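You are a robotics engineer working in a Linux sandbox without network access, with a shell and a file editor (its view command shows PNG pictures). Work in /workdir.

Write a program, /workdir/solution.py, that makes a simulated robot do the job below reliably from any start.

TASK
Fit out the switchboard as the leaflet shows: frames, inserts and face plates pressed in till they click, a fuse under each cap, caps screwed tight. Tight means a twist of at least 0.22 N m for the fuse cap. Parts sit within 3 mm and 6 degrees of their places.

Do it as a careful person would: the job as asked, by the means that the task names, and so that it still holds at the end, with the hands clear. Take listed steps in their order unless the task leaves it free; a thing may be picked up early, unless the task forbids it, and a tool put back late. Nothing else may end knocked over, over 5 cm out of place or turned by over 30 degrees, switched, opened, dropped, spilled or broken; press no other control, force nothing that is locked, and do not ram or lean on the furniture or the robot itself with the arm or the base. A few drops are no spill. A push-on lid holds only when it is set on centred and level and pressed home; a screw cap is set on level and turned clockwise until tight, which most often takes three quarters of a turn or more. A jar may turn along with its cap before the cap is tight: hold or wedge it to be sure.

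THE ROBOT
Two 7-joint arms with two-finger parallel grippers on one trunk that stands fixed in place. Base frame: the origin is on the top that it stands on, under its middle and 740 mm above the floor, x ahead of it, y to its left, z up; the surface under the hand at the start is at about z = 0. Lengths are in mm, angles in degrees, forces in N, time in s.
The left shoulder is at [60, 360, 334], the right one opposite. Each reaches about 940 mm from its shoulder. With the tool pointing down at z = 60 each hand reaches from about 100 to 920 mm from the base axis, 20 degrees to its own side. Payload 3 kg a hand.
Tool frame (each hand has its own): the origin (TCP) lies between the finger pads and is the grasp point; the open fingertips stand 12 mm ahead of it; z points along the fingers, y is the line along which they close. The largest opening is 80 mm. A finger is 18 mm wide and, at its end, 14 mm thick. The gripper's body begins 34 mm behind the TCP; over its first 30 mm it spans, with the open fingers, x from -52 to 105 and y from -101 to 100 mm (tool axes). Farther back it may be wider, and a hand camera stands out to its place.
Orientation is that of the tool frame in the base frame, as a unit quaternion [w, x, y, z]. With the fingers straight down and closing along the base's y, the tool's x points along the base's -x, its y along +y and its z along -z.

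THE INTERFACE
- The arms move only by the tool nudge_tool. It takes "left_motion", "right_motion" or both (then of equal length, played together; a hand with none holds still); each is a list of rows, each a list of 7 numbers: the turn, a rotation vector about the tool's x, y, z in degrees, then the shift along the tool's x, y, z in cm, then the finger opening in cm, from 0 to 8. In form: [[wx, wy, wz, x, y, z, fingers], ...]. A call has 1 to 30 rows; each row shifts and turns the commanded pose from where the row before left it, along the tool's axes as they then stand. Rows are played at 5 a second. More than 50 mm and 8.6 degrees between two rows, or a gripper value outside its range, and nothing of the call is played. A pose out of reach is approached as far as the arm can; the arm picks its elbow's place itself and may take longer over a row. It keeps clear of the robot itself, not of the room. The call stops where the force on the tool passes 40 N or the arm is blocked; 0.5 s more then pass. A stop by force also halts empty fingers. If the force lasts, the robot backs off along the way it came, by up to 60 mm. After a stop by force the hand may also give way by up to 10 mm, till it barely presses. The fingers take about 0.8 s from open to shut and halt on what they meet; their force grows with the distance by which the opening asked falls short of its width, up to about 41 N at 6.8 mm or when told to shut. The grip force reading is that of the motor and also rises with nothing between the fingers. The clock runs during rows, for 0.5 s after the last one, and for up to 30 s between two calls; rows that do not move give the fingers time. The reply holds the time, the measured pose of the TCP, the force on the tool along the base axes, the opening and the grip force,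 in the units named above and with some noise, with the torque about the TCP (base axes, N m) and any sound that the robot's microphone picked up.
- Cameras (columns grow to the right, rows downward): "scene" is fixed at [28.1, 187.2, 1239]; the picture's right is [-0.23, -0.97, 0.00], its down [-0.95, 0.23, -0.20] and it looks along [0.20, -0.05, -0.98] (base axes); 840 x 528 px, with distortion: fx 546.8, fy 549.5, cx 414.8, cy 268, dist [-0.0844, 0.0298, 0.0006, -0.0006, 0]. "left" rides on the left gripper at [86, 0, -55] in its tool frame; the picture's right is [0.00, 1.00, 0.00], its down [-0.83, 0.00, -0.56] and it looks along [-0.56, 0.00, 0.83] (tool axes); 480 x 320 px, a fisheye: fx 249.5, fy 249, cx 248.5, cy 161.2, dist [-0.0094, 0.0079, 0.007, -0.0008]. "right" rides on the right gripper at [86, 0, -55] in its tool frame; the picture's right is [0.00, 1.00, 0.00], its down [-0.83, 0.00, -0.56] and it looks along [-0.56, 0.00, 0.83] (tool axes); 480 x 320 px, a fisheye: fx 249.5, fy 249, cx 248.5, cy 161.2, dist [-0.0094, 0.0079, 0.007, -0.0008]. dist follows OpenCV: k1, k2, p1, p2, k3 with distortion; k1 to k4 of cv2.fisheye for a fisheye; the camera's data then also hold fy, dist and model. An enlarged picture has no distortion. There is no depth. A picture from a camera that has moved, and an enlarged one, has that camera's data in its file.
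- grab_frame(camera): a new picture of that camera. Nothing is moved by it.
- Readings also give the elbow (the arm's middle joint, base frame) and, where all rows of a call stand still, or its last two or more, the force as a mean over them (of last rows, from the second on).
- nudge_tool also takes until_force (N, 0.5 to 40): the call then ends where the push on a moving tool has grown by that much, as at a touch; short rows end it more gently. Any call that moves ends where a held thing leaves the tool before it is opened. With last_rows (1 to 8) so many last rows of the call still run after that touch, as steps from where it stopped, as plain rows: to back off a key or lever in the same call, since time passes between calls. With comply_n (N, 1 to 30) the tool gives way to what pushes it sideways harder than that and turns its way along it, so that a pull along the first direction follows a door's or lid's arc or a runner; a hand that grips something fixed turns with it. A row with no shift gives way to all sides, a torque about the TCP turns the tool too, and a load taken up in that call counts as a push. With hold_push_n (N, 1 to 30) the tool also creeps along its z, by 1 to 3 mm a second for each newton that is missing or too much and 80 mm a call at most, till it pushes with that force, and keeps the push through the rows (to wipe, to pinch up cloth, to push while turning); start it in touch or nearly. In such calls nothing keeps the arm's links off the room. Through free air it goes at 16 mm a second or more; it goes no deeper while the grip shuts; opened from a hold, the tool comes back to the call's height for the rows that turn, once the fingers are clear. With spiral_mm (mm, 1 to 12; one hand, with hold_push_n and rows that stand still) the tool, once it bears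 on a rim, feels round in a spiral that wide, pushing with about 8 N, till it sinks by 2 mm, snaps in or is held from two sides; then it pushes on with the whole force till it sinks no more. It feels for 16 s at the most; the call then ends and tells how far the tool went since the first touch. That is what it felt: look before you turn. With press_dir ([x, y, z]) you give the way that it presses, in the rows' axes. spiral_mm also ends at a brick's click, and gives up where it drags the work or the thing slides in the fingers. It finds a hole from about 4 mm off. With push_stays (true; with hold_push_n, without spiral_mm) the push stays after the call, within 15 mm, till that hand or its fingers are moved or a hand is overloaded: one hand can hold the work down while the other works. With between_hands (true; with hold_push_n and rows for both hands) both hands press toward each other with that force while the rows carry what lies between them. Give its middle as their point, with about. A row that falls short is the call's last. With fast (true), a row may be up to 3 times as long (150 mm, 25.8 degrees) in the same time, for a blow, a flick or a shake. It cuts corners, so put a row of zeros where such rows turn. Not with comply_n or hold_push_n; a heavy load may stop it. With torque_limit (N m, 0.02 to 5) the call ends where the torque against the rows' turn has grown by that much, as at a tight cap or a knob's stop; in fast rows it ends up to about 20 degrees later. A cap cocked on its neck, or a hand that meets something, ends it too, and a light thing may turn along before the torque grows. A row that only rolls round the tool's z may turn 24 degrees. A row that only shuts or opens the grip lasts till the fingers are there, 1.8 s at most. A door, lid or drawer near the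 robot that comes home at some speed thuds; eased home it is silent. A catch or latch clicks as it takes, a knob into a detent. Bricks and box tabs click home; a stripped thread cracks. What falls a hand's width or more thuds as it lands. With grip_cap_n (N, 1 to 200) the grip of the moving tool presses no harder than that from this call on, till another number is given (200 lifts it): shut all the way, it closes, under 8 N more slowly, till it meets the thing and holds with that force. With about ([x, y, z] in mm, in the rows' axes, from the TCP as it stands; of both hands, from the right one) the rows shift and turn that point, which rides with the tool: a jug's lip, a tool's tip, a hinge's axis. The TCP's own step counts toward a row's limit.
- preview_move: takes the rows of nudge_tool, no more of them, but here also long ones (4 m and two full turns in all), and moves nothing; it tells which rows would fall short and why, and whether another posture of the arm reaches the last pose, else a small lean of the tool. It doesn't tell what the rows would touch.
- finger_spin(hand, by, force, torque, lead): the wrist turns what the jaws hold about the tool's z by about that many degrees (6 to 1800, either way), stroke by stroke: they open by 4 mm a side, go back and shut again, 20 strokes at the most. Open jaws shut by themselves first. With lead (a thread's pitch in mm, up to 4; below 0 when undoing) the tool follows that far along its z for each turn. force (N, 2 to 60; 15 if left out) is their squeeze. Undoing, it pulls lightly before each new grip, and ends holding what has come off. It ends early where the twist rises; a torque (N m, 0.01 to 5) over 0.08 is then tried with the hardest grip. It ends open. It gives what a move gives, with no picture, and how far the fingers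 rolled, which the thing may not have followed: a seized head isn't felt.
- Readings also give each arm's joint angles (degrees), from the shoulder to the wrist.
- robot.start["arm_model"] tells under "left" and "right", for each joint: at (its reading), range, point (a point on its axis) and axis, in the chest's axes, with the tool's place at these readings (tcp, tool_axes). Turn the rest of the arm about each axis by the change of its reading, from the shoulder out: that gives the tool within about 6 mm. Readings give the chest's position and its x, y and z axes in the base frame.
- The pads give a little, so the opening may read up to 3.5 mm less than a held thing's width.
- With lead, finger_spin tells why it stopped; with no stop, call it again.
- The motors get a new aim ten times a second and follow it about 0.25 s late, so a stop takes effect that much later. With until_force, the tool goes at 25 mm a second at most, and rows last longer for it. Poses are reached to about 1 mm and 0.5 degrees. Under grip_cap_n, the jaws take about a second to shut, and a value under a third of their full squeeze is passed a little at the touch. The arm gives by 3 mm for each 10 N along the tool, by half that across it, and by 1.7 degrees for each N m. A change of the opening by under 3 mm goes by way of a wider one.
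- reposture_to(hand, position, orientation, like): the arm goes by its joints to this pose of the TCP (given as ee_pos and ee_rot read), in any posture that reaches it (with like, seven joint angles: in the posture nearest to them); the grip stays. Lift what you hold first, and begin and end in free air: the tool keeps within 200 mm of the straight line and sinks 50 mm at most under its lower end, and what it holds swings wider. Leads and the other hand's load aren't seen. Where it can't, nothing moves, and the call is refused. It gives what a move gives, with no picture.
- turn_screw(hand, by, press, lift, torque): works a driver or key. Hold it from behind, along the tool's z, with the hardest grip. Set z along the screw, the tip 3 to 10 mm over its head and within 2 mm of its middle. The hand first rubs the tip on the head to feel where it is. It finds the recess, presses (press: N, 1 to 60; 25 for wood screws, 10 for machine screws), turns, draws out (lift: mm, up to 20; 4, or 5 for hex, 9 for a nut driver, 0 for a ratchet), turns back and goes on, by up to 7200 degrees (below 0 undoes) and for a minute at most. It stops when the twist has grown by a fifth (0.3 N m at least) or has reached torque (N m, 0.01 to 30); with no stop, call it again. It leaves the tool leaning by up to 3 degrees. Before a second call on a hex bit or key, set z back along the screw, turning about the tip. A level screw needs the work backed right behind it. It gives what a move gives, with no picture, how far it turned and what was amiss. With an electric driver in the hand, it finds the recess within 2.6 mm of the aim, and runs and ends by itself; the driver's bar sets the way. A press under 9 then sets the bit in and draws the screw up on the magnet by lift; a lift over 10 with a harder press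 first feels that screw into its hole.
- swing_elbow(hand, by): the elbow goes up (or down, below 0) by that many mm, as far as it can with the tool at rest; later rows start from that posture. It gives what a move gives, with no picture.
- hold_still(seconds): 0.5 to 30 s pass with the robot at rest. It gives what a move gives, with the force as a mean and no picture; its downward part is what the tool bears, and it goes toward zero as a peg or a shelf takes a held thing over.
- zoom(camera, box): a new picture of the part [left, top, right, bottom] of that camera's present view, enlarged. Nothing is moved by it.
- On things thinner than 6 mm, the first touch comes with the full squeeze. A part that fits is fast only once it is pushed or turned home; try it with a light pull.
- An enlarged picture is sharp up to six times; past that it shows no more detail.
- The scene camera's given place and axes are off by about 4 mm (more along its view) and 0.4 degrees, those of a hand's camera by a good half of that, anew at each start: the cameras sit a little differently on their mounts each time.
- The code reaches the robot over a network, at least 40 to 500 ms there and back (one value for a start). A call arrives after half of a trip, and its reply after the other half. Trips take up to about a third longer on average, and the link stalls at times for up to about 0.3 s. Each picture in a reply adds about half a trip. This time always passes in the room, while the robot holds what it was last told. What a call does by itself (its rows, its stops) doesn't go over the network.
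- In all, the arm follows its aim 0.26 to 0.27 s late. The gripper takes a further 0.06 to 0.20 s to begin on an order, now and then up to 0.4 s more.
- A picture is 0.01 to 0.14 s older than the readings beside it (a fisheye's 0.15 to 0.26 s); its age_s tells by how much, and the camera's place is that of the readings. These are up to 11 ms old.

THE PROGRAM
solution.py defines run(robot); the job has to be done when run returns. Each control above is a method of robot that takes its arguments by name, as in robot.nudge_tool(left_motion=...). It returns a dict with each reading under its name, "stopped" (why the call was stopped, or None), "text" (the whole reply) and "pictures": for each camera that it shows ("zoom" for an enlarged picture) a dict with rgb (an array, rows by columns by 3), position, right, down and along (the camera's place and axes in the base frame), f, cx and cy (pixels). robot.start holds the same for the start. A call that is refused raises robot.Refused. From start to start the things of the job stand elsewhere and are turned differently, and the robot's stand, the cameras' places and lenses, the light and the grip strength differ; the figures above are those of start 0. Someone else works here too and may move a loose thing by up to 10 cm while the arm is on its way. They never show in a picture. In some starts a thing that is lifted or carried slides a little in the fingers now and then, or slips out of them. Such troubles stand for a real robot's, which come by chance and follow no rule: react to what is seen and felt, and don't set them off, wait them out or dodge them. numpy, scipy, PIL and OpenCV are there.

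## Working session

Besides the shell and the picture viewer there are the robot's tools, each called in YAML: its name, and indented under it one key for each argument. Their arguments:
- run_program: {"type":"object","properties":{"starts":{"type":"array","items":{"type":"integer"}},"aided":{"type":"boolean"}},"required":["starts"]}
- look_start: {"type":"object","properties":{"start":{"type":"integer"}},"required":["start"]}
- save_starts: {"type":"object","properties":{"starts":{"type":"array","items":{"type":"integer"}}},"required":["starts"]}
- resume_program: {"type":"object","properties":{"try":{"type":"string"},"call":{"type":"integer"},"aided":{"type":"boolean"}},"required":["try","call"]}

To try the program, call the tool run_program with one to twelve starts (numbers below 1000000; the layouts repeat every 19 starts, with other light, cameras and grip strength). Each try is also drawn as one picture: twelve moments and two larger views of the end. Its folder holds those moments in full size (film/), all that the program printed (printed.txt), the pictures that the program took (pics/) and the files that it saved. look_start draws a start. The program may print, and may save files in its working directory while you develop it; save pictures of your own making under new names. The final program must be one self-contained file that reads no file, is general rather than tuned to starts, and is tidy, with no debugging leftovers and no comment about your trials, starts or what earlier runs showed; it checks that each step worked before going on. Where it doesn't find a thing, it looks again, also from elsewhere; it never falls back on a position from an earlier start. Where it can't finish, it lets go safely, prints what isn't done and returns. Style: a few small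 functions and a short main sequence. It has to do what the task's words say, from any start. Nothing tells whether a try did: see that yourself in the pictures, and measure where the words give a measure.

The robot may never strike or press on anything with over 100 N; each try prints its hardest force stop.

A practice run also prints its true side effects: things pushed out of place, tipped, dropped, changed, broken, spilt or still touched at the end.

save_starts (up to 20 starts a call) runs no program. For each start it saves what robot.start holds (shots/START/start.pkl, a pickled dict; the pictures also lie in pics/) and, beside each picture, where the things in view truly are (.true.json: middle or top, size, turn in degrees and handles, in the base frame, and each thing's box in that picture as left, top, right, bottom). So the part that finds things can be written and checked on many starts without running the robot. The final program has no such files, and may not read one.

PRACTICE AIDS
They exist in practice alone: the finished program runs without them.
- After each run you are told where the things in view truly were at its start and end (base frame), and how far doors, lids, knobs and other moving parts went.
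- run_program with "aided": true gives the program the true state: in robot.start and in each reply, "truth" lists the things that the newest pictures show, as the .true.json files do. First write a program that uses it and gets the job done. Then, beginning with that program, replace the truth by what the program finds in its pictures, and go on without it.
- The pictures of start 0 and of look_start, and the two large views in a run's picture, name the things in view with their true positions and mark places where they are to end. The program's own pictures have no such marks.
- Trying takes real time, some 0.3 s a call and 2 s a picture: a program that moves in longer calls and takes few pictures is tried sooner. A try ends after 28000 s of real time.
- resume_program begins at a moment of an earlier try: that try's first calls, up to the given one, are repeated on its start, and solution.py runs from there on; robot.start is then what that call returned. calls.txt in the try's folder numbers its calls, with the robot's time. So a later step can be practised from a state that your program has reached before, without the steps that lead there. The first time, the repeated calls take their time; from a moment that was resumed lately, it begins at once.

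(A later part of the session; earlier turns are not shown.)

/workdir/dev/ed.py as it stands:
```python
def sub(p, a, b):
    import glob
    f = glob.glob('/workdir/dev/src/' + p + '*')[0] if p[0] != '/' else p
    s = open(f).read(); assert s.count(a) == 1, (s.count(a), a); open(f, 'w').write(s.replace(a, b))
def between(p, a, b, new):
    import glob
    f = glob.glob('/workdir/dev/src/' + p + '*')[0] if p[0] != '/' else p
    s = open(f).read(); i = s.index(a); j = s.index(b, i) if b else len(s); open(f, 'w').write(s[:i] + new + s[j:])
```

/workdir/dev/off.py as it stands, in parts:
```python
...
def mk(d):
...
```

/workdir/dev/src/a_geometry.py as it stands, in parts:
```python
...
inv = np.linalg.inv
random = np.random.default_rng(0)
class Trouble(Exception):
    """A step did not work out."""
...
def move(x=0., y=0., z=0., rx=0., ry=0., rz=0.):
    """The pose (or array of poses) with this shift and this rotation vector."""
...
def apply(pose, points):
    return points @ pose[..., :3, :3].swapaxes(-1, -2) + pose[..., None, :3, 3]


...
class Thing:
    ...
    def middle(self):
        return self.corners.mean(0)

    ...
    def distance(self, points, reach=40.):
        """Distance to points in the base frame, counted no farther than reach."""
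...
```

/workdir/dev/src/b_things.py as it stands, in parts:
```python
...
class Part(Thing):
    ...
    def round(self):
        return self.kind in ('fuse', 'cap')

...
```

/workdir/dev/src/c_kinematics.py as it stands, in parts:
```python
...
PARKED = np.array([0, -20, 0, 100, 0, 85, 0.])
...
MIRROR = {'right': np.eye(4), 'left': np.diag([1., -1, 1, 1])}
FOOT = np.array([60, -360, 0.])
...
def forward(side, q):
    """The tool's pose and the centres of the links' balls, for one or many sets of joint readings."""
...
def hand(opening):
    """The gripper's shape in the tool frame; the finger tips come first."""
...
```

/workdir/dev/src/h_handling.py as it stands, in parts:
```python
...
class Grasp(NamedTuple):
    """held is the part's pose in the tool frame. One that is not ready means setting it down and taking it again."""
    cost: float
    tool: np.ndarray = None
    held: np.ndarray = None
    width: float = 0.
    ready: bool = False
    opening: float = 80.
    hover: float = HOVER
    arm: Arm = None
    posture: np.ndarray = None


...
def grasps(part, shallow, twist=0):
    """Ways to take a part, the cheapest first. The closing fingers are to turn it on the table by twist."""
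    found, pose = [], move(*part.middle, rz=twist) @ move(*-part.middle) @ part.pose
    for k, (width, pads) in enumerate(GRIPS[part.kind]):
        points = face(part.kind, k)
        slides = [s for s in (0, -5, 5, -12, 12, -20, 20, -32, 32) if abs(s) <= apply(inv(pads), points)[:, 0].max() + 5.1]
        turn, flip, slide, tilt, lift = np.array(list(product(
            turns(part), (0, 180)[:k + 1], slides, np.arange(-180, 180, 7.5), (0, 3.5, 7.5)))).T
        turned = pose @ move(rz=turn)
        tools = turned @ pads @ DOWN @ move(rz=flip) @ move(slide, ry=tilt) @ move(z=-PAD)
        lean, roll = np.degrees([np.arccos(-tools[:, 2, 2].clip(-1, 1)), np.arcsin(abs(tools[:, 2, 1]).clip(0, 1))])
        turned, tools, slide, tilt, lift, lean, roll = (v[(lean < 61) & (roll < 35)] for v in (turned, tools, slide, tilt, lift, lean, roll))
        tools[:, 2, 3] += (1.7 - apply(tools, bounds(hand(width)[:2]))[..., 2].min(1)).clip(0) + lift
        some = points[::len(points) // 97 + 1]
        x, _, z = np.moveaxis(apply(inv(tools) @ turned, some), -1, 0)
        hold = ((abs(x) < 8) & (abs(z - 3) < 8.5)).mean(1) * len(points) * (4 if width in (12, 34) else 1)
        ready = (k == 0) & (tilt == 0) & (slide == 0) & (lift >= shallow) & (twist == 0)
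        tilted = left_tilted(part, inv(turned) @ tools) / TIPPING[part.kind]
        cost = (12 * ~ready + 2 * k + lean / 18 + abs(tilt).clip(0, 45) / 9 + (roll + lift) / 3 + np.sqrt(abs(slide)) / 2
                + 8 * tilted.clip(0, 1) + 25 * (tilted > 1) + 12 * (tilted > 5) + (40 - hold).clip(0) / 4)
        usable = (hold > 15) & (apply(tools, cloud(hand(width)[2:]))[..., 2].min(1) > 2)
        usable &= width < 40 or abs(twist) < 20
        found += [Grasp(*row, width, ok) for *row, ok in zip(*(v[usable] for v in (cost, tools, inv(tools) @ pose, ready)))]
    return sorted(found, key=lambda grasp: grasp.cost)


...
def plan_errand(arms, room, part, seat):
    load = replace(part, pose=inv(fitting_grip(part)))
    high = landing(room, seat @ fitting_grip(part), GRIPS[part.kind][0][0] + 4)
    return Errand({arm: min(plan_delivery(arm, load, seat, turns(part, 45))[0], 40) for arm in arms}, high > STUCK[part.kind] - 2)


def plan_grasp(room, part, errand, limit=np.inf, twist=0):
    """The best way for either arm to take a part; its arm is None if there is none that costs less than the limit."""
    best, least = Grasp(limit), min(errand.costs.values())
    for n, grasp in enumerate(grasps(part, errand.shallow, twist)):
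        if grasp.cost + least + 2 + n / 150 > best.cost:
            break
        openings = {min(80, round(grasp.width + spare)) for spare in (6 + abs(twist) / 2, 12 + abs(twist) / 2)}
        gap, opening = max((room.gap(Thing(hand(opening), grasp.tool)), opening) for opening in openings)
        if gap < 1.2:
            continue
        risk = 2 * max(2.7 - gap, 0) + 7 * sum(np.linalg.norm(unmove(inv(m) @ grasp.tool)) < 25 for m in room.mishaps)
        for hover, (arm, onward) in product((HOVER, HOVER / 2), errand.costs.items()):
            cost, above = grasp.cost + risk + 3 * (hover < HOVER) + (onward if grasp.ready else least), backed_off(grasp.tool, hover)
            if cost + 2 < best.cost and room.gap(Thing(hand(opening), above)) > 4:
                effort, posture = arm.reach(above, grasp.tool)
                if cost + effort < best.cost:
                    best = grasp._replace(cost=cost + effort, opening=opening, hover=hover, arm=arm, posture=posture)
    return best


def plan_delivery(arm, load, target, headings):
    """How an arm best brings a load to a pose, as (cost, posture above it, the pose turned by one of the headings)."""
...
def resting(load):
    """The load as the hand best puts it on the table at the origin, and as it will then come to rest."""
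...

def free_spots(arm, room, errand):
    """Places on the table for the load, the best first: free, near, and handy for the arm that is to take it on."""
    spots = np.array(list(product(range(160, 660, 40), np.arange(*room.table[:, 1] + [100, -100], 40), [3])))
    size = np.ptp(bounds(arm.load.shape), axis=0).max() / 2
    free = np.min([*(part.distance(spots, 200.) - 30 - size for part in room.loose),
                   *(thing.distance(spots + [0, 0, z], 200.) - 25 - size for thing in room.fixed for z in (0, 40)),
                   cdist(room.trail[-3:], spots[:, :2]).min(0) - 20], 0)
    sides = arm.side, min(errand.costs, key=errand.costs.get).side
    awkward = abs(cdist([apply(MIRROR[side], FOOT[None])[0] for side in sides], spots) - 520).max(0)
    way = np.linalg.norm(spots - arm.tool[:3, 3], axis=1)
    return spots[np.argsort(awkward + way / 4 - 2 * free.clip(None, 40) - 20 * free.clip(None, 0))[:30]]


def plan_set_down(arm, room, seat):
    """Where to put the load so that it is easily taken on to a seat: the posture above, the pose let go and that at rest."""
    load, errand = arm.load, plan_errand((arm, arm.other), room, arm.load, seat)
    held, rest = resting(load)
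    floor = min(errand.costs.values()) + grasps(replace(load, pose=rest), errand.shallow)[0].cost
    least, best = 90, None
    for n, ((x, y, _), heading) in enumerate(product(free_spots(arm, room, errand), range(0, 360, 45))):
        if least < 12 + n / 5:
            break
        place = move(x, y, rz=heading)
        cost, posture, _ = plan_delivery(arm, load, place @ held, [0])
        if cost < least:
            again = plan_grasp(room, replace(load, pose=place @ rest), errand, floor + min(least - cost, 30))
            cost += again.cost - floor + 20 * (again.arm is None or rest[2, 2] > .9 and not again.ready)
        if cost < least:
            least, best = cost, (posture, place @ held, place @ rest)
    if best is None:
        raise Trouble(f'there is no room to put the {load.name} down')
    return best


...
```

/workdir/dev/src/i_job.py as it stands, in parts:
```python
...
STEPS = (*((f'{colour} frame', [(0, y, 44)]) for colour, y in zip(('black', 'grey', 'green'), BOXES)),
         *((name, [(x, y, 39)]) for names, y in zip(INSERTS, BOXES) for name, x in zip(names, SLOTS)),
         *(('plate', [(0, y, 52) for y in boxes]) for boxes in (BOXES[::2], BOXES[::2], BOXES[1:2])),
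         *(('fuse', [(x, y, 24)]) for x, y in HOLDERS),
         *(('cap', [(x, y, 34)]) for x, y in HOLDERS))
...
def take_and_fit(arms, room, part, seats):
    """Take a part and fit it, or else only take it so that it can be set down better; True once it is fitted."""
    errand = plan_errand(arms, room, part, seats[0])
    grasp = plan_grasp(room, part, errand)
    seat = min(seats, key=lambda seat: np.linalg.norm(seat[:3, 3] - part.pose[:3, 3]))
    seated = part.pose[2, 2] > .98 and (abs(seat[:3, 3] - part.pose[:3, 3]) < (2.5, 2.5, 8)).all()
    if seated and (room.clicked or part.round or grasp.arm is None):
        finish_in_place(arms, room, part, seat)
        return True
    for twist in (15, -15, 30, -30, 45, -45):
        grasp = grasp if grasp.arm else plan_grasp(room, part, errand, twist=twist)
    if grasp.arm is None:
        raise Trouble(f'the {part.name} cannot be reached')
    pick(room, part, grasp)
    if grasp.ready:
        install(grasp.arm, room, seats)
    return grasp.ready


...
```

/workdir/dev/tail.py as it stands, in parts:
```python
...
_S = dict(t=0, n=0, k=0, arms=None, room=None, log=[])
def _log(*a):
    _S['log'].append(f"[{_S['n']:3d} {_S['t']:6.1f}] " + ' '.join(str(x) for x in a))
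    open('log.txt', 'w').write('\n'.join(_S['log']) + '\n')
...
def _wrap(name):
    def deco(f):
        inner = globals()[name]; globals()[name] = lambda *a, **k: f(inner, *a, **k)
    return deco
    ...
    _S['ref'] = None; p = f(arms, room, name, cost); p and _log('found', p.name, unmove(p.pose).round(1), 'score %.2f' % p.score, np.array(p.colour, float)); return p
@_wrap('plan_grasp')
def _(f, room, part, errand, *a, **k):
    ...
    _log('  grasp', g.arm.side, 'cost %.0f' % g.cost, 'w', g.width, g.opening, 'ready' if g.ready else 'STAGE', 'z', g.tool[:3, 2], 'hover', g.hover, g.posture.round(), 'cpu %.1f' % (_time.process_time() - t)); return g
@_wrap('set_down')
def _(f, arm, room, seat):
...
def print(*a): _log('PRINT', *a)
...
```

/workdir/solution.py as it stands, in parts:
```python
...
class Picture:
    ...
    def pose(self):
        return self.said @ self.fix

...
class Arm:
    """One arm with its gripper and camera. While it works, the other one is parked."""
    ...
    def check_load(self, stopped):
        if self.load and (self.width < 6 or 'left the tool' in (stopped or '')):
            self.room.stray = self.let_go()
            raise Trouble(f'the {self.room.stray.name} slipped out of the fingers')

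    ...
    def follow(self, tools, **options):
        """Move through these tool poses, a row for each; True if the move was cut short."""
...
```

```bash
cd /workdir; cat > /tmp/e1.py <<'E'
from ed import *
sub('h', """        found += [Grasp(*row, width, ok) for *row, ok in zip(*(v[usable] for v in (cost, tools, inv(tools) @ pose, ready)))]
""", """        columns = (v[usable] for v in (cost, tools, inv(tools) @ pose, ready))
        found += [Grasp(*row, width, round(width + 6 + abs(twist) / 2)) for row in zip(*columns)]
""")
sub('h', """    width: float = 0.
    ready: bool = False
""", """    ready: bool = False
    width: float = 0.
""")
between('h', "def plan_grasp(", "        if gap < 1.2:", '''def plan_grasp(room, errand, options, limit=np.inf):
    """The best of some grasps for either arm; its arm is None if there is none that costs less than the limit."""
    best, least = Grasp(limit), min(errand.costs.values())
    for n, grasp in enumerate(options):
        if grasp.cost + least + 2 + n / 150 > best.cost:
            break
        openings = {min(80, grasp.opening + spare) for spare in (0, 6)}
        gap, opening = max((room.gap(Thing(hand(opening), grasp.tool)), opening) for opening in openings)
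''')
between('h', "def free_spots(", "    if best is None:\n        raise Trouble(f'there is no room", '''def free_places(arm, room, part, errand):
    """Moves that take a part at the origin to free places, the best first: near, and handy for the arm that goes on."""
    x, y, heading = np.mgrid[160:660:30, room.table[0, 1] + 100:room.table[1, 1] - 100:30, :360:45].reshape(3, -1)
    places, spots = move(x, y, rz=heading), np.stack([x, y], 1)
    points = apply(places, part.points[::len(part.points) // 40 + 1])
    free = np.min([*(thing.distance(points).min(1) for thing in room), cdist(room.trail[-3:], spots).min(0)], 0)
    sides = arm.side, min(errand.costs, key=errand.costs.get).side
    awkward = abs(cdist([apply(MIRROR[side], FOOT[None])[0, :2] for side in sides], spots) - 520).max(0)
    cost = awkward + np.linalg.norm(spots - arm.tool[:2, 3], axis=1) / 4 - 4 * free + random.uniform(0, 40, len(x))
    return places[np.argsort(cost + 1e4 * (free < 16))]


def plan_set_down(arm, room, seat):
    """Where to put the load so that it is easily taken on to a seat: the posture above, the pose let go and that at rest."""
    load, errand = arm.load, plan_errand((arm, arm.other), room, arm.load, seat)
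    held, rest = resting(load)
    options = grasps(replace(load, pose=rest), errand.shallow)
    options = [grasp for grasp in options if grasp.ready] or options[:120]
    floor, least, best = min(errand.costs.values()) + options[0].cost, 90, None
    for n, place in enumerate(free_places(arm, room, replace(load, pose=rest), errand)):
        if least < 12 + n * max(len(options) / 100, .1) and best:
            break
        if room.gap(Thing(hand(round(arm.width + 10)), move(z=3) @ place @ held @ inv(load.pose))) < 1:
            continue
        cost, posture, _ = plan_delivery(arm, load, place @ held, [0])
        if cost < least:
            moved = [grasp._replace(tool=place @ grasp.tool) for grasp in options]
            again = plan_grasp(room, errand, moved, floor + min(least - cost, 30))
            cost += again.cost - floor + 20 * (again.arm is None)
        if cost < least:
            least, best = cost, (posture, place @ held, place @ rest)
''')
sub('i', "    grasp = plan_grasp(room, part, errand)\n", "    grasp = plan_grasp(room, errand, grasps(part, errand.shallow))\n")
sub('i', "plan_grasp(room, part, errand, twist=twist)", "plan_grasp(room, errand, grasps(part, errand.shallow, twist))")
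between('/workdir/dev/tail.py', "@_wrap('plan_grasp')", "@_wrap('set_down')", '''@_wrap('take_and_fit')
def _(f, arms, room, part, seats):
    _S['cpu'] = _time.process_time(); return f(arms, room, part, seats)
@_wrap('pick')
def _(f, room, part, g):
    _log('  grasp', g.arm.side, 'cost %.0f' % g.cost, 'w', g.width, g.opening, 'ready' if g.ready else 'STAGE', 'z', g.tool[:3, 2], 'hover', g.hover, g.posture.round(), 'cpu %.1f' % (_time.process_time() - _S['cpu'])); return f(room, part, g)
@_wrap('plan_set_down')
def _(f, *a):
    t = _time.process_time(); r = f(*a); _log('  plan down cpu %.1f' % (_time.process_time() - t), r[0].round()); return r
''')
E
PYTHONPATH=dev python /tmp/e1.py; dev/build; cat > /tmp/t11.py <<'E'
from off import *
for f in sorted(glob.glob('/workdir/runs/040_start*/state00.pkl'))[int(sys.argv[1])::2]:
    arms, room = mk(pickle.load(open(f, 'rb'))); out = []; room.trail = [np.zeros(2)]
    for name, places in STEPS:
        seats = [room.board.pose @ move(*p) for p in places]
        seats = [s for s in seats if not any(np.allclose(s, p.pose) for p in room.fitted)]
        c = [p for p in room.loose if p.name == name]
        if not c: continue
        part = c[0]
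        for k in range(4):
            e = plan_errand(arms, room, part, seats[0]); g = plan_grasp(room, e, grasps(part, e.shallow))
            if g.arm is None: out.append(f'{name} NONE'); break
            if g.ready: break
            a = g.arm; a.joints = g.posture; a.tool = a.aim = forward(a.side, a.joints)[0]; a.width = g.width - 1
            room.loose.remove(part); part.pose = g.held; a.load = part; t = time.time()
            q, held, part.pose = plan_set_down(a, room, seats[0]); gap = room.gap(Thing(part.shape, move(z=20) @ part.pose))
            out.append(f"{part.kind[0]}{k}{a.side[0]}({part.middle[0]:.0f},{part.middle[1]:.0f})/{time.time() - t:.0f}s")
            a.load = None; a.joints = PARKED.copy(); a.tool = a.aim = forward(a.side, a.joints)[0]; a.width = 80; room.loose.append(part)
        room.loose.remove(part); part.pose = seats[0]; room.fitted.append(part)
    print(f[23:25], *out, flush=True)
E
(dev/py /tmp/t11.py 0 > /tmp/o0 2>&1 & dev/py /tmp/t11.py 1 > /tmp/o1 2>&1; wait); cat /tmp/o0 /tmp/o1
```

```text
1769 solution.py
53 f0l(190,-10)/1s f0l(220,-10)/1s i0r(190,140)/0s p0l(400,-130)/1s p0l(370,-100)/1s
55 i0r(490,45)/1s i0r(490,-645)/0s i0r(490,45)/1s p0l(520,135)/1s f0l(190,-135)/2s
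57 f0r(580,-325)/0s i0l(490,-25)/0s i0l(490,-25)/1s p0l(160,5)/1s
59 f0l(280,400)/1s i0l(400,-140)/1s p0l(160,10)/1s p0l(580,400)/1s
61 f0r(190,140)/1s i0l(160,-160)/1s i0l(190,-160)/1s i0r(520,-610)/0s i0r(490,20)/0s c0r(490,-10)/1s
54 i0l(190,-150)/1s i0r(280,30)/1s i0r(460,-60)/1s i0r(490,-90)/1s f0l(160,-150)/1s c0r(430,30)/1s
56 f0r(160,200)/1s f0l(490,-160)/0s i0r(550,-190)/0s i0r(160,140)/0s i0l(370,-70)/1s i0l(160,-160)/1s p0l(400,-130)/1s p0l(370,-100)/1s
58 f0l(160,20)/1s i0r(550,-160)/1s i0l(370,-70)/1s i0l(190,-160)/0s i0l(160,-160)/1s p0l(400,-130)/1s p0l(370,-100)/1s f0r(520,-130)/1s f1r(520,-130)/1s f2r(520,-130)/1s
60 f0l(430,-115)/1s f0l(460,-115)/1s f0l(460,-115)/1s i0r(520,-115)/1s i0r(160,185)/1s p0l(460,-115)/1s p0l(280,-25)/1s p0l(460,-115)/1s c0l(340,5)/1s
62 f0l(310,-95)/1s f0l(280,-65)/1s i0r(520,-155)/1s i0l(250,-125)/0s p0l(370,-95)/1s p0l(400,-125)/1s c0r(190,145)/1s
```

```bash
cd /workdir; cat > dev/inj.py <<'E'

# ---- dev only: parts are let go on the way, to practise finding them again
_rep = Arm.reposture
def _rng(room): return _S.setdefault('rng', np.random.default_rng(int(abs(room.board.pose[0, 3]) * 1000)))
def _irep(self, tool, like):
    if self.load and _S.get('drops', 0) > 0 and _rng(self.room).random() < .4:
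        _S['drops'] -= 1
        q = self.joints + _rng(self.room).uniform(0.1, 1) * (like - self.joints)
        if abs(like - self.joints).max() > 6: _rep(self, forward(self.side, q)[0], q)
        _log('INJECT', self.tool[:3, 3])
        self.opening = min(80, self.width + 8); load, self.load = self.load, None
        self.follow([self.aim]); self.load = load
        self.check_load('left the tool')
    return _rep(self, tool, like)
Arm.reposture = _irep
@_wrap('do_step')
def _(f, arms, room, name, places):
    _S['drops'] = int(_rng(room).random() < {'fuse': .7, 'cap': .7, 'plate': .1}.get(name, .12))
    f(arms, room, name, places)
E
cat dev/src/[a-i]_*.py dev/tail.py dev/inj.py > solution.py; python -c "import solution"
```

```text
(no output)
```

run_program:
  starts: [56,63,64,65,66,67,68,69,70,71]
  aided: true

```text
start 56: the program ran to its end; ended at 1698 s after 800 calls; force stops 0; side effects: none; picture: runs/041_start56/film.png
truly, at the start (base frame, mm): cartridge fuse middle [219.0, 64.0, 18.0], turned -100.0 degrees; cartridge fuse middle [445.0, -233.0, 18.0], turned 5.0 degrees; black mounting frame middle [178.0, 251.0, 7.0], turned -168.0 degrees; socket insert middle [162.0, 123.0, 13.0], turned 21.0 degrees; socket insert middle [620.0, -40.0, 13.0], turned 69.0 degrees; socket insert middle [387.0, -120.0, 13.0], turned -137.0 degrees; face plate middle [95.0, 565.0, 5.0], turned 180.0 degrees; grey mounting frame middle [349.0, 700.0, 7.0], turned 136.0 degrees; switch insert middle [73.0, -106.0, 13.0], turned -93.0 degrees; pilot lamp middle [281.0, -112.0, 13.0], turned -147.0 degrees; switch insert middle [84.0, 57.0, 13.0], turned 154.0 degrees; face plate middle [485.0, 588.0, 5.0], turned 13.0 degrees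; green mounting frame middle [354.0, 481.0, 7.0], turned 110.0 degrees; blank insert middle [307.0, -177.0, 13.0], turned -97.0 degrees; bell push middle [264.0, -60.0, 13.0], turned -4.0 degrees; blank insert middle [86.0, -34.0, 13.0], turned 29.0 degrees
truly, at the end (base frame, mm): 
fitted 1 calls 800 sim 1698.3 real 1961 cpu 439 rss 525

start 63: the program ran to its end; ended at 3179 s after 1479 calls; force stops 1, the hardest at 40 N; side effects: none; picture: runs/041_start63/film.png
truly, at the start (base frame, mm): cartridge fuse middle [138.0, 30.0, 18.0], turned -133.0 degrees; cartridge fuse middle [467.0, 183.0, 18.0], turned -11.0 degrees; black mounting frame middle [269.0, 752.0, 7.0], turned 93.0 degrees; socket insert middle [643.0, -91.0, 13.0], turned -163.0 degrees; socket insert middle [148.0, 84.0, 13.0], turned -130.0 degrees; socket insert middle [551.0, -79.0, 13.0], turned 86.0 degrees; face plate middle [487.0, 437.0, 5.0], turned -91.0 degrees; grey mounting frame middle [131.0, 545.0, 7.0], turned -21.0 degrees; switch insert middle [234.0, -3.0, 13.0], turned -48.0 degrees; pilot lamp middle [505.0, -274.0, 13.0], turned -27.0 degrees; switch insert middle [282.0, -138.0, 13.0], turned 166.0 degrees; face plate middle [350.0, 587.0, 5.0], turned -126.0 degrees; green mounting frame middle [347.0, 444.0, 7.0], turned 111.0 degrees; blank insert middle [396.0, -165.0, 13.0], turned -161.0 degrees; bell push middle [120.0, -97.0, 13.0], turned -126.0 degrees; blank insert middle [227.0, 126.0, 13.0], turned -75.0 degrees
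truly, at the end (base frame, mm): cartridge fuse middle [302.0, 65.0, 42.0], turned 33.0 degrees; black mounting frame middle [340.0, 328.0, 51.0], turned 90.0 degrees; socket insert middle [316.0, 328.0, 52.0], turned -90.0 degrees; socket insert middle [364.0, 328.0, 52.0], turned -90.0 degrees; socket insert middle [340.0, 328.0, 52.0], turned 90.0 degrees; face plate middle [340.0, 328.0, 57.0], turned -90.0 degrees; grey mounting frame middle [340.0, 242.0, 51.0], turned 90.0 degrees; switch insert middle [364.0, 242.0, 52.0], turned 90.0 degrees; pilot lamp middle [340.0, 242.0, 52.0], turned 89.0 degrees; switch insert middle [316.0, 242.0, 52.0], turned -90.0 degrees; face plate middle [340.0, 242.0, 57.0], turned 90.0 degrees; green mounting frame middle [340.0, 156.0, 51.0], turned 90.0 degrees; blank insert middle [364.0, 156.0, 52.0], turned -90.0 degrees; bell push middle [340.0, 156.0, 52.0], turned -90.0 degrees; blank insert middle [316.0, 156.0, 52.0], turned -90.0 degrees; face plate middle [340.0, 156.0, 57.0], turned 90.0 degrees
fitted 19 calls 1479 sim 3178.4 real 3255 cpu 536 rss 635

start 64: the simulator could not run this start; take another

start 65: the program ran to its end; ended at 2227 s after 1111 calls; force stops 1, the hardest at 40 N; side effects: none; picture: runs/041_start65/film.png
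truly, at the start (base frame, mm): cartridge fuse middle [78.0, -58.0, 18.0], turned 87.0 degrees; cartridge fuse middle [578.0, -195.0, 18.0], turned -81.0 degrees; black mounting frame middle [320.0, 596.0, 7.0], turned -5.0 degrees; socket insert middle [181.0, 75.0, 13.0], turned 157.0 degrees; socket insert middle [411.0, -140.0, 13.0], turned -120.0 degrees; socket insert middle [500.0, -127.0, 13.0], turned -91.0 degrees; face plate middle [502.0, 374.0, 5.0], turned -87.0 degrees; grey mounting frame middle [73.0, 545.0, 7.0], turned -20.0 degrees; switch insert middle [591.0, -17.0, 13.0], turned -71.0 degrees; pilot lamp middle [347.0, -226.0, 13.0], turned 60.0 degrees; switch insert middle [179.0, -46.0, 13.0], turned -175.0 degrees; face plate middle [487.0, 518.0, 5.0], turned -80.0 degrees; green mounting frame middle [288.0, 471.0, 7.0], turned 59.0 degrees; blank insert middle [468.0, 116.0, 13.0], turned 140.0 degrees; bell push middle [604.0, -106.0, 13.0], turned -103.0 degrees; blank insert middle [254.0, -87.0, 13.0], turned -36.0 degrees
truly, at the end (base frame, mm): cartridge fuse middle [302.0, 64.0, 42.0], turned -85.0 degrees; cartridge fuse middle [378.0, 65.0, 42.0], turned 9.0 degrees; black mounting frame middle [340.0, 328.0, 51.0], turned -90.0 degrees; socket insert middle [364.0, 328.0, 52.0], turned 89.0 degrees; socket insert middle [340.0, 328.0, 52.0], turned -90.0 degrees; socket insert middle [316.0, 328.0, 52.0], turned -90.0 degrees; face plate middle [340.0, 328.0, 57.0], turned 90.0 degrees; grey mounting frame middle [340.0, 242.0, 51.0], turned -90.0 degrees; switch insert middle [316.0, 242.0, 52.0], turned -90.0 degrees; pilot lamp middle [340.0, 242.0, 52.0], turned 91.0 degrees; switch insert middle [364.0, 242.0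, 52.0], turned -90.0 degrees; face plate middle [340.0, 242.0, 57.0], turned -90.0 degrees; green mounting frame middle [340.0, 156.0, 51.0], turned -90.0 degrees; blank insert middle [364.0, 156.0, 52.0], turned 90.0 degrees; bell push middle [340.0, 156.0, 52.0], turned -90.0 degrees; blank insert middle [316.0, 156.0, 52.0], turned 90.0 degrees
fitted 19 calls 1110 sim 2226.6 real 2115 cpu 304 rss 657

start 66: the program ran to its end; ended at 2912 s after 1381 calls; force stops 17, the hardest at 75 N; side effects: fuse cap is still touched; picture: runs/041_start66/film.png
truly, at the start (base frame, mm): cartridge fuse middle [470.0, -163.0, 18.0], turned 37.0 degrees; cartridge fuse middle [471.0, -254.0, 18.0], turned -7.0 degrees; black mounting frame middle [348.0, 78.0, 7.0], turned -69.0 degrees; socket insert middle [245.0, -453.0, 13.0], turned -107.0 degrees; socket insert middle [181.0, -573.0, 13.0], turned -59.0 degrees; socket insert middle [461.0, -603.0, 13.0], turned 102.0 degrees; face plate middle [497.0, -40.0, 5.0], turned -176.0 degrees; grey mounting frame middle [163.0, 5.0, 7.0], turned -24.0 degrees; switch insert middle [224.0, -248.0, 13.0], turned 144.0 degrees; pilot lamp middle [186.0, -151.0, 13.0], turned 128.0 degrees; switch insert middle [624.0, -553.0, 13.0], turned -179.0 degrees; face plate middle [535.0, 132.0, 5.0], turned 123.0 degrees; green mounting frame middle [105.0, 219.0, 7.0], turned -42.0 degrees; blank insert middle [255.0, -681.0, 13.0], turned -66.0 degrees; bell push middle [163.0, -236.0, 13.0], turned -90.0 degrees; blank insert middle [391.0, -713.0, 13.0], turned 170.0 degrees
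truly, at the end (base frame, mm): cartridge fuse middle [378.0, -336.0, 42.0], turned 37.0 degrees; cartridge fuse middle [302.0, -337.0, 42.0], turned 76.0 degrees; black mounting frame middle [340.0, -72.0, 51.0], turned -90.0 degrees; socket insert middle [316.0, -72.0, 52.0], turned 90.0 degrees; socket insert middle [364.0, -72.0, 52.0], turned -90.0 degrees; socket insert middle [340.0, -72.0, 52.0], turned -90.0 degrees; face plate middle [340.0, -72.0, 57.0], turned 90.0 degrees; switch insert middle [364.0, -158.0, 52.0], turned 90.0 degrees; pilot lamp middle [340.0, -158.0, 52.0], turned 90.0 degrees; switch insert middle [316.0, -158.0, 52.0], turned 90.0 degrees; face plate middle [340.0, -158.0, 57.0], turned -90.0 degrees; face plate middle [340.0, -244.0, 58.0], turned 91.0 degrees; fuse cap middle [378.0, -336.0, 52.0], turned 161.0 degrees; fuse cap middle [460.0, 65.0, 15.0], turned 174.0 degrees; fuse block middle [465.0, -445.0, 8.0], turned -90.0 degrees; leaflet middle [685.0, -285.0, 133.0], turned -94.0 degrees
fitted 17 calls 1379 sim 2911.6 real 3330 cpu 655 rss 679

start 67: the program ran to its end; ended at 1890 s after 1006 calls; force stops 0; side effects: none; picture: runs/041_start67/film.png
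truly, at the start (base frame, mm): cartridge fuse middle [551.0, -194.0, 18.0], turned -24.0 degrees; cartridge fuse middle [489.0, -166.0, 18.0], turned -28.0 degrees; black mounting frame middle [219.0, 480.0, 7.0], turned 7.0 degrees; socket insert middle [140.0, 92.0, 13.0], turned -89.0 degrees; socket insert middle [408.0, -220.0, 13.0], turned -59.0 degrees; socket insert middle [558.0, -86.0, 13.0], turned -171.0 degrees; face plate middle [495.0, 423.0, 5.0], turned -99.0 degrees; grey mounting frame middle [250.0, 779.0, 7.0], turned -27.0 degrees; switch insert middle [504.0, 142.0, 13.0], turned 3.0 degrees; pilot lamp middle [239.0, 266.0, 13.0], turned -75.0 degrees; switch insert middle [312.0, -103.0, 13.0], turned -46.0 degrees; face plate middle [516.0, 523.0, 5.0], turned -91.0 degrees; green mounting frame middle [305.0, 620.0, 7.0], turned 36.0 degrees; blank insert middle [376.0, -327.0, 13.0], turned -103.0 degrees; bell push middle [126.0, -156.0, 13.0], turned 62.0 degrees; blank insert middle [185.0, -45.0, 13.0], turned 87.0 degrees
truly, at the end (base frame, mm): cartridge fuse middle [302.0, 63.0, 42.0], turned 21.0 degrees; cartridge fuse middle [377.0, 64.0, 42.0], turned 16.0 degrees; black mounting frame middle [340.0, 328.0, 51.0], turned -90.0 degrees; socket insert middle [364.0, 328.0, 52.0], turned -90.0 degrees; socket insert middle [316.0, 328.0, 52.0], turned 90.0 degrees; socket insert middle [340.0, 328.0, 52.0], turned -89.0 degrees; face plate middle [340.0, 328.0, 57.0], turned -90.0 degrees; grey mounting frame middle [340.0, 242.0, 51.0], turned 90.0 degrees; switch insert middle [364.0, 242.0, 52.0], turned 90.0 degrees; pilot lamp middle [340.0, 242.0, 52.0], turned -90.0 degrees; switch insert middle [316.0, 242.0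, 52.0], turned -90.0 degrees; face plate middle [340.0, 242.0, 57.0], turned 90.0 degrees; green mounting frame middle [340.0, 156.0, 51.0], turned -90.0 degrees; blank insert middle [316.0, 156.0, 52.0], turned -89.0 degrees; bell push middle [340.0, 156.0, 52.0], turned 90.0 degrees; blank insert middle [364.0, 156.0, 52.0], turned 90.0 degrees
fitted 19 calls 1006 sim 1890.1 real 1707 cpu 236 rss 647

start 68: the program ran to its end; ended at 2790 s after 1299 calls; force stops 0; side effects: none; picture: runs/041_start68/film.png
truly, at the start (base frame, mm): cartridge fuse middle [493.0, 204.0, 18.0], turned 68.0 degrees; cartridge fuse middle [525.0, 49.0, 18.0], turned -177.0 degrees; black mounting frame middle [114.0, 491.0, 7.0], turned -180.0 degrees; socket insert middle [445.0, 231.0, 13.0], turned -128.0 degrees; socket insert middle [454.0, -140.0, 13.0], turned 126.0 degrees; socket insert middle [526.0, -201.0, 13.0], turned -53.0 degrees; face plate middle [471.0, 441.0, 5.0], turned -89.0 degrees; grey mounting frame middle [234.0, 707.0, 7.0], turned -110.0 degrees; switch insert middle [184.0, -255.0, 13.0], turned 10.0 degrees; pilot lamp middle [164.0, 110.0, 13.0], turned -112.0 degrees; switch insert middle [268.0, -26.0, 13.0], turned -53.0 degrees; face plate middle [493.0, 549.0, 5.0], turned -107.0 degrees; green mounting frame middle [276.0, 482.0, 7.0], turned 104.0 degrees; blank insert middle [286.0, -130.0, 13.0], turned -143.0 degrees; bell push middle [101.0, -12.0, 13.0], turned 82.0 degrees; blank insert middle [397.0, -110.0, 13.0], turned -102.0 degrees
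truly, at the end (base frame, mm): cartridge fuse middle [378.0, 63.0, 42.0], turned 112.0 degrees; cartridge fuse middle [302.0, 64.0, 42.0], turned -53.0 degrees; black mounting frame middle [340.0, 328.0, 51.0], turned -90.0 degrees; socket insert middle [364.0, 328.0, 52.0], turned -90.0 degrees; socket insert middle [340.0, 328.0, 52.0], turned -90.0 degrees; socket insert middle [316.0, 328.0, 52.0], turned 90.0 degrees; face plate middle [340.0, 328.0, 57.0], turned -90.0 degrees; grey mounting frame middle [340.0, 242.0, 51.0], turned 90.0 degrees; switch insert middle [316.0, 242.0, 52.0], turned 90.0 degrees; pilot lamp middle [340.0, 242.0, 52.0], turned -90.0 degrees; switch insert middle [364.0, 242.0, 52.0], turned 91.0 degrees; face plate middle [340.0, 242.0, 57.0], turned -90.0 degrees; green mounting frame middle [340.0, 156.0, 51.0], turned -90.0 degrees; blank insert middle [364.0, 156.0, 52.0], turned -90.0 degrees; bell push middle [340.0, 156.0, 52.0], turned -90.0 degrees; blank insert middle [316.0, 156.0, 52.0], turned -90.0 degrees
fitted 19 calls 1299 sim 2789.8 real 4102 cpu 1162 rss 654

start 69: the program ran to its end; ended at 2029 s after 903 calls; force stops 0; side effects: none; picture: runs/041_start69/film.png
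truly, at the start (base frame, mm): cartridge fuse middle [475.0, 198.0, 18.0], turned -135.0 degrees; cartridge fuse middle [398.0, 243.0, 18.0], turned -155.0 degrees; black mounting frame middle [205.0, 447.0, 7.0], turned 39.0 degrees; socket insert middle [111.0, 39.0, 13.0], turned -161.0 degrees; socket insert middle [500.0, -212.0, 13.0], turned 175.0 degrees; socket insert middle [441.0, 132.0, 13.0], turned 32.0 degrees; face plate middle [411.0, 372.0, 5.0], turned -119.0 degrees; switch insert middle [398.0, -184.0, 13.0], turned -73.0 degrees; pilot lamp middle [235.0, -115.0, 13.0], turned 62.0 degrees; switch insert middle [489.0, -330.0, 13.0], turned -144.0 degrees; face plate middle [558.0, 472.0, 5.0], turned -90.0 degrees; green mounting frame middle [82.0, 223.0, 7.0], turned -9.0 degrees; blank insert middle [83.0, -32.0, 13.0], turned 45.0 degrees; bell push middle [147.0, -181.0, 13.0], turned 19.0 degrees; blank insert middle [186.0, 127.0, 13.0], turned 165.0 degrees; face plate middle [608.0, 591.0, 5.0], turned 65.0 degrees
truly, at the end (base frame, mm): cartridge fuse middle [475.0, 198.0, 18.0], turned -135.0 degrees; cartridge fuse middle [398.0, 243.0, 18.0], turned -155.0 degrees; black mounting frame middle [290.0, 278.0, 51.0], turned -90.0 degrees; socket insert middle [290.0, 278.0, 52.0], turned 90.0 degrees; socket insert middle [147.0, 234.0, 11.0], turned 72.0 degrees; socket insert middle [314.0, 278.0, 52.0], turned 90.0 degrees; face plate middle [411.0, 372.0, 5.0], turned -119.0 degrees; grey mounting frame middle [290.0, 192.0, 51.0], turned 90.0 degrees; switch insert middle [398.0, -184.0, 13.0], turned -73.0 degrees; pilot lamp middle [235.0, -115.0, 13.0], turned 62.0 degrees; switch insert middle [489.0, -330.0,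 13.0], turned -144.0 degrees; face plate middle [558.0, 472.0, 5.0], turned -90.0 degrees; green mounting frame middle [290.0, 106.0, 51.0], turned -90.0 degrees; blank insert middle [83.0, -32.0, 13.0], turned 45.0 degrees; bell push middle [147.0, -181.0, 13.0], turned 19.0 degrees; blank insert middle [188.0, 119.0, 13.0], turned 161.0 degrees
fitted 5 calls 855 sim 2028.5 real 2922 cpu 732 rss 534

start 70: the program ran to its end; ended at 3493 s after 1673 calls; force stops 1, the hardest at 40 N; side effects: none; picture: runs/041_start70/film.png
truly, at the start (base frame, mm): cartridge fuse middle [552.0, -499.0, 18.0], turned -86.0 degrees; cartridge fuse middle [226.0, -370.0, 18.0], turned 178.0 degrees; black mounting frame middle [328.0, 203.0, 7.0], turned -58.0 degrees; socket insert middle [331.0, -591.0, 13.0], turned -178.0 degrees; socket insert middle [410.0, -444.0, 13.0], turned -149.0 degrees; face plate middle [485.0, 125.0, 5.0], turned -88.0 degrees; grey mounting frame middle [246.0, 314.0, 7.0], turned 74.0 degrees; switch insert middle [486.0, -172.0, 13.0], turned 122.0 degrees; pilot lamp middle [217.0, -456.0, 13.0], turned -85.0 degrees; switch insert middle [485.0, -482.0, 13.0], turned 111.0 degrees; face plate middle [494.0, 222.0, 5.0], turned -93.0 degrees; green mounting frame middle [360.0, 431.0, 7.0], turned -11.0 degrees; blank insert middle [464.0, -109.0, 13.0], turned 149.0 degrees; bell push middle [308.0, -518.0, 13.0], turned 61.0 degrees; blank insert middle [210.0, -268.0, 13.0], turned -82.0 degrees; face plate middle [543.0, 362.0, 5.0], turned 9.0 degrees
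truly, at the end (base frame, mm): cartridge fuse middle [378.0, -236.0, 42.0], turned 4.0 degrees; cartridge fuse middle [302.0, -236.0, 42.0], turned 103.0 degrees; black mounting frame middle [340.0, 28.0, 51.0], turned -90.0 degrees; socket insert middle [364.0, 28.0, 52.0], turned 90.0 degrees; socket insert middle [316.0, 28.0, 52.0], turned -90.0 degrees; socket insert middle [340.0, 28.0, 52.0], turned -90.0 degrees; face plate middle [340.0, 28.0, 57.0], turned -90.0 degrees; switch insert middle [364.0, -58.0, 52.0], turned 90.0 degrees; pilot lamp middle [340.0, -58.0, 52.0], turned -90.0 degrees; switch insert middle [316.0, -58.0, 52.0], turned -90.0 degrees; face plate middle [340.0, -58.0, 57.0], turned -90.0 degrees; green mounting frame middle [340.0, -144.0, 51.0], turned -90.0 degrees; blank insert middle [316.0, -144.0, 52.0], turned -90.0 degrees; bell push middle [340.0, -144.0, 52.0], turned 90.0 degrees; blank insert middle [364.0, -144.0, 52.0], turned -90.0 degrees; face plate middle [340.0, -144.0, 57.0], turned -90.0 degrees
fitted 19 calls 1663 sim 3493.1 real 3769 cpu 776 rss 678

start 71: the program ran to its end; ended at 3062 s after 1543 calls; force stops 2, the hardest at 40 N; side effects: none; picture: runs/041_start71/film.png
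truly, at the start (base frame, mm): cartridge fuse middle [227.0, -163.0, 18.0], turned -107.0 degrees; cartridge fuse middle [162.0, 30.0, 18.0], turned 147.0 degrees; black mounting frame middle [426.0, 517.0, 7.0], turned 98.0 degrees; socket insert middle [463.0, 76.0, 13.0], turned 180.0 degrees; socket insert middle [519.0, -278.0, 13.0], turned 128.0 degrees; socket insert middle [266.0, -248.0, 13.0], turned -170.0 degrees; face plate middle [518.0, 420.0, 5.0], turned -95.0 degrees; grey mounting frame middle [123.0, 517.0, 7.0], turned -31.0 degrees; switch insert middle [329.0, -217.0, 13.0], turned -48.0 degrees; pilot lamp middle [214.0, -55.0, 13.0], turned -89.0 degrees; switch insert middle [382.0, -225.0, 13.0], turned 91.0 degrees; face plate middle [666.0, 513.0, 5.0], turned 79.0 degrees; green mounting frame middle [124.0, 680.0, 7.0], turned -97.0 degrees; blank insert middle [400.0, -138.0, 13.0], turned -107.0 degrees; bell push middle [185.0, 97.0, 13.0], turned -149.0 degrees; blank insert middle [543.0, -182.0, 13.0], turned -23.0 degrees
truly, at the end (base frame, mm): cartridge fuse middle [302.0, 63.0, 42.0], turned -104.0 degrees; black mounting frame middle [340.0, 328.0, 51.0], turned -90.0 degrees; socket insert middle [364.0, 328.0, 52.0], turned -90.0 degrees; socket insert middle [316.0, 328.0, 52.0], turned -90.0 degrees; socket insert middle [340.0, 328.0, 52.0], turned 90.0 degrees; face plate middle [340.0, 328.0, 57.0], turned -90.0 degrees; grey mounting frame middle [340.0, 242.0, 51.0], turned -90.0 degrees; switch insert middle [364.0, 242.0, 52.0], turned 90.0 degrees; pilot lamp middle [340.0, 242.0, 52.0], turned -90.0 degrees; switch insert middle [316.0, 242.0, 52.0], turned 91.0 degrees; face plate middle [340.0,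 242.0, 57.0], turned -90.0 degrees; green mounting frame middle [340.0, 156.0, 51.0], turned 90.0 degrees; blank insert middle [316.0, 156.0, 52.0], turned -90.0 degrees; bell push middle [340.0, 156.0, 52.0], turned -90.0 degrees; blank insert middle [364.0, 156.0, 52.0], turned 89.0 degrees; face plate middle [340.0, 156.0, 57.0], turned 90.0 degrees
fitted 19 calls 1541 sim 3061.8 real 4105 cpu 1046 rss 654
```

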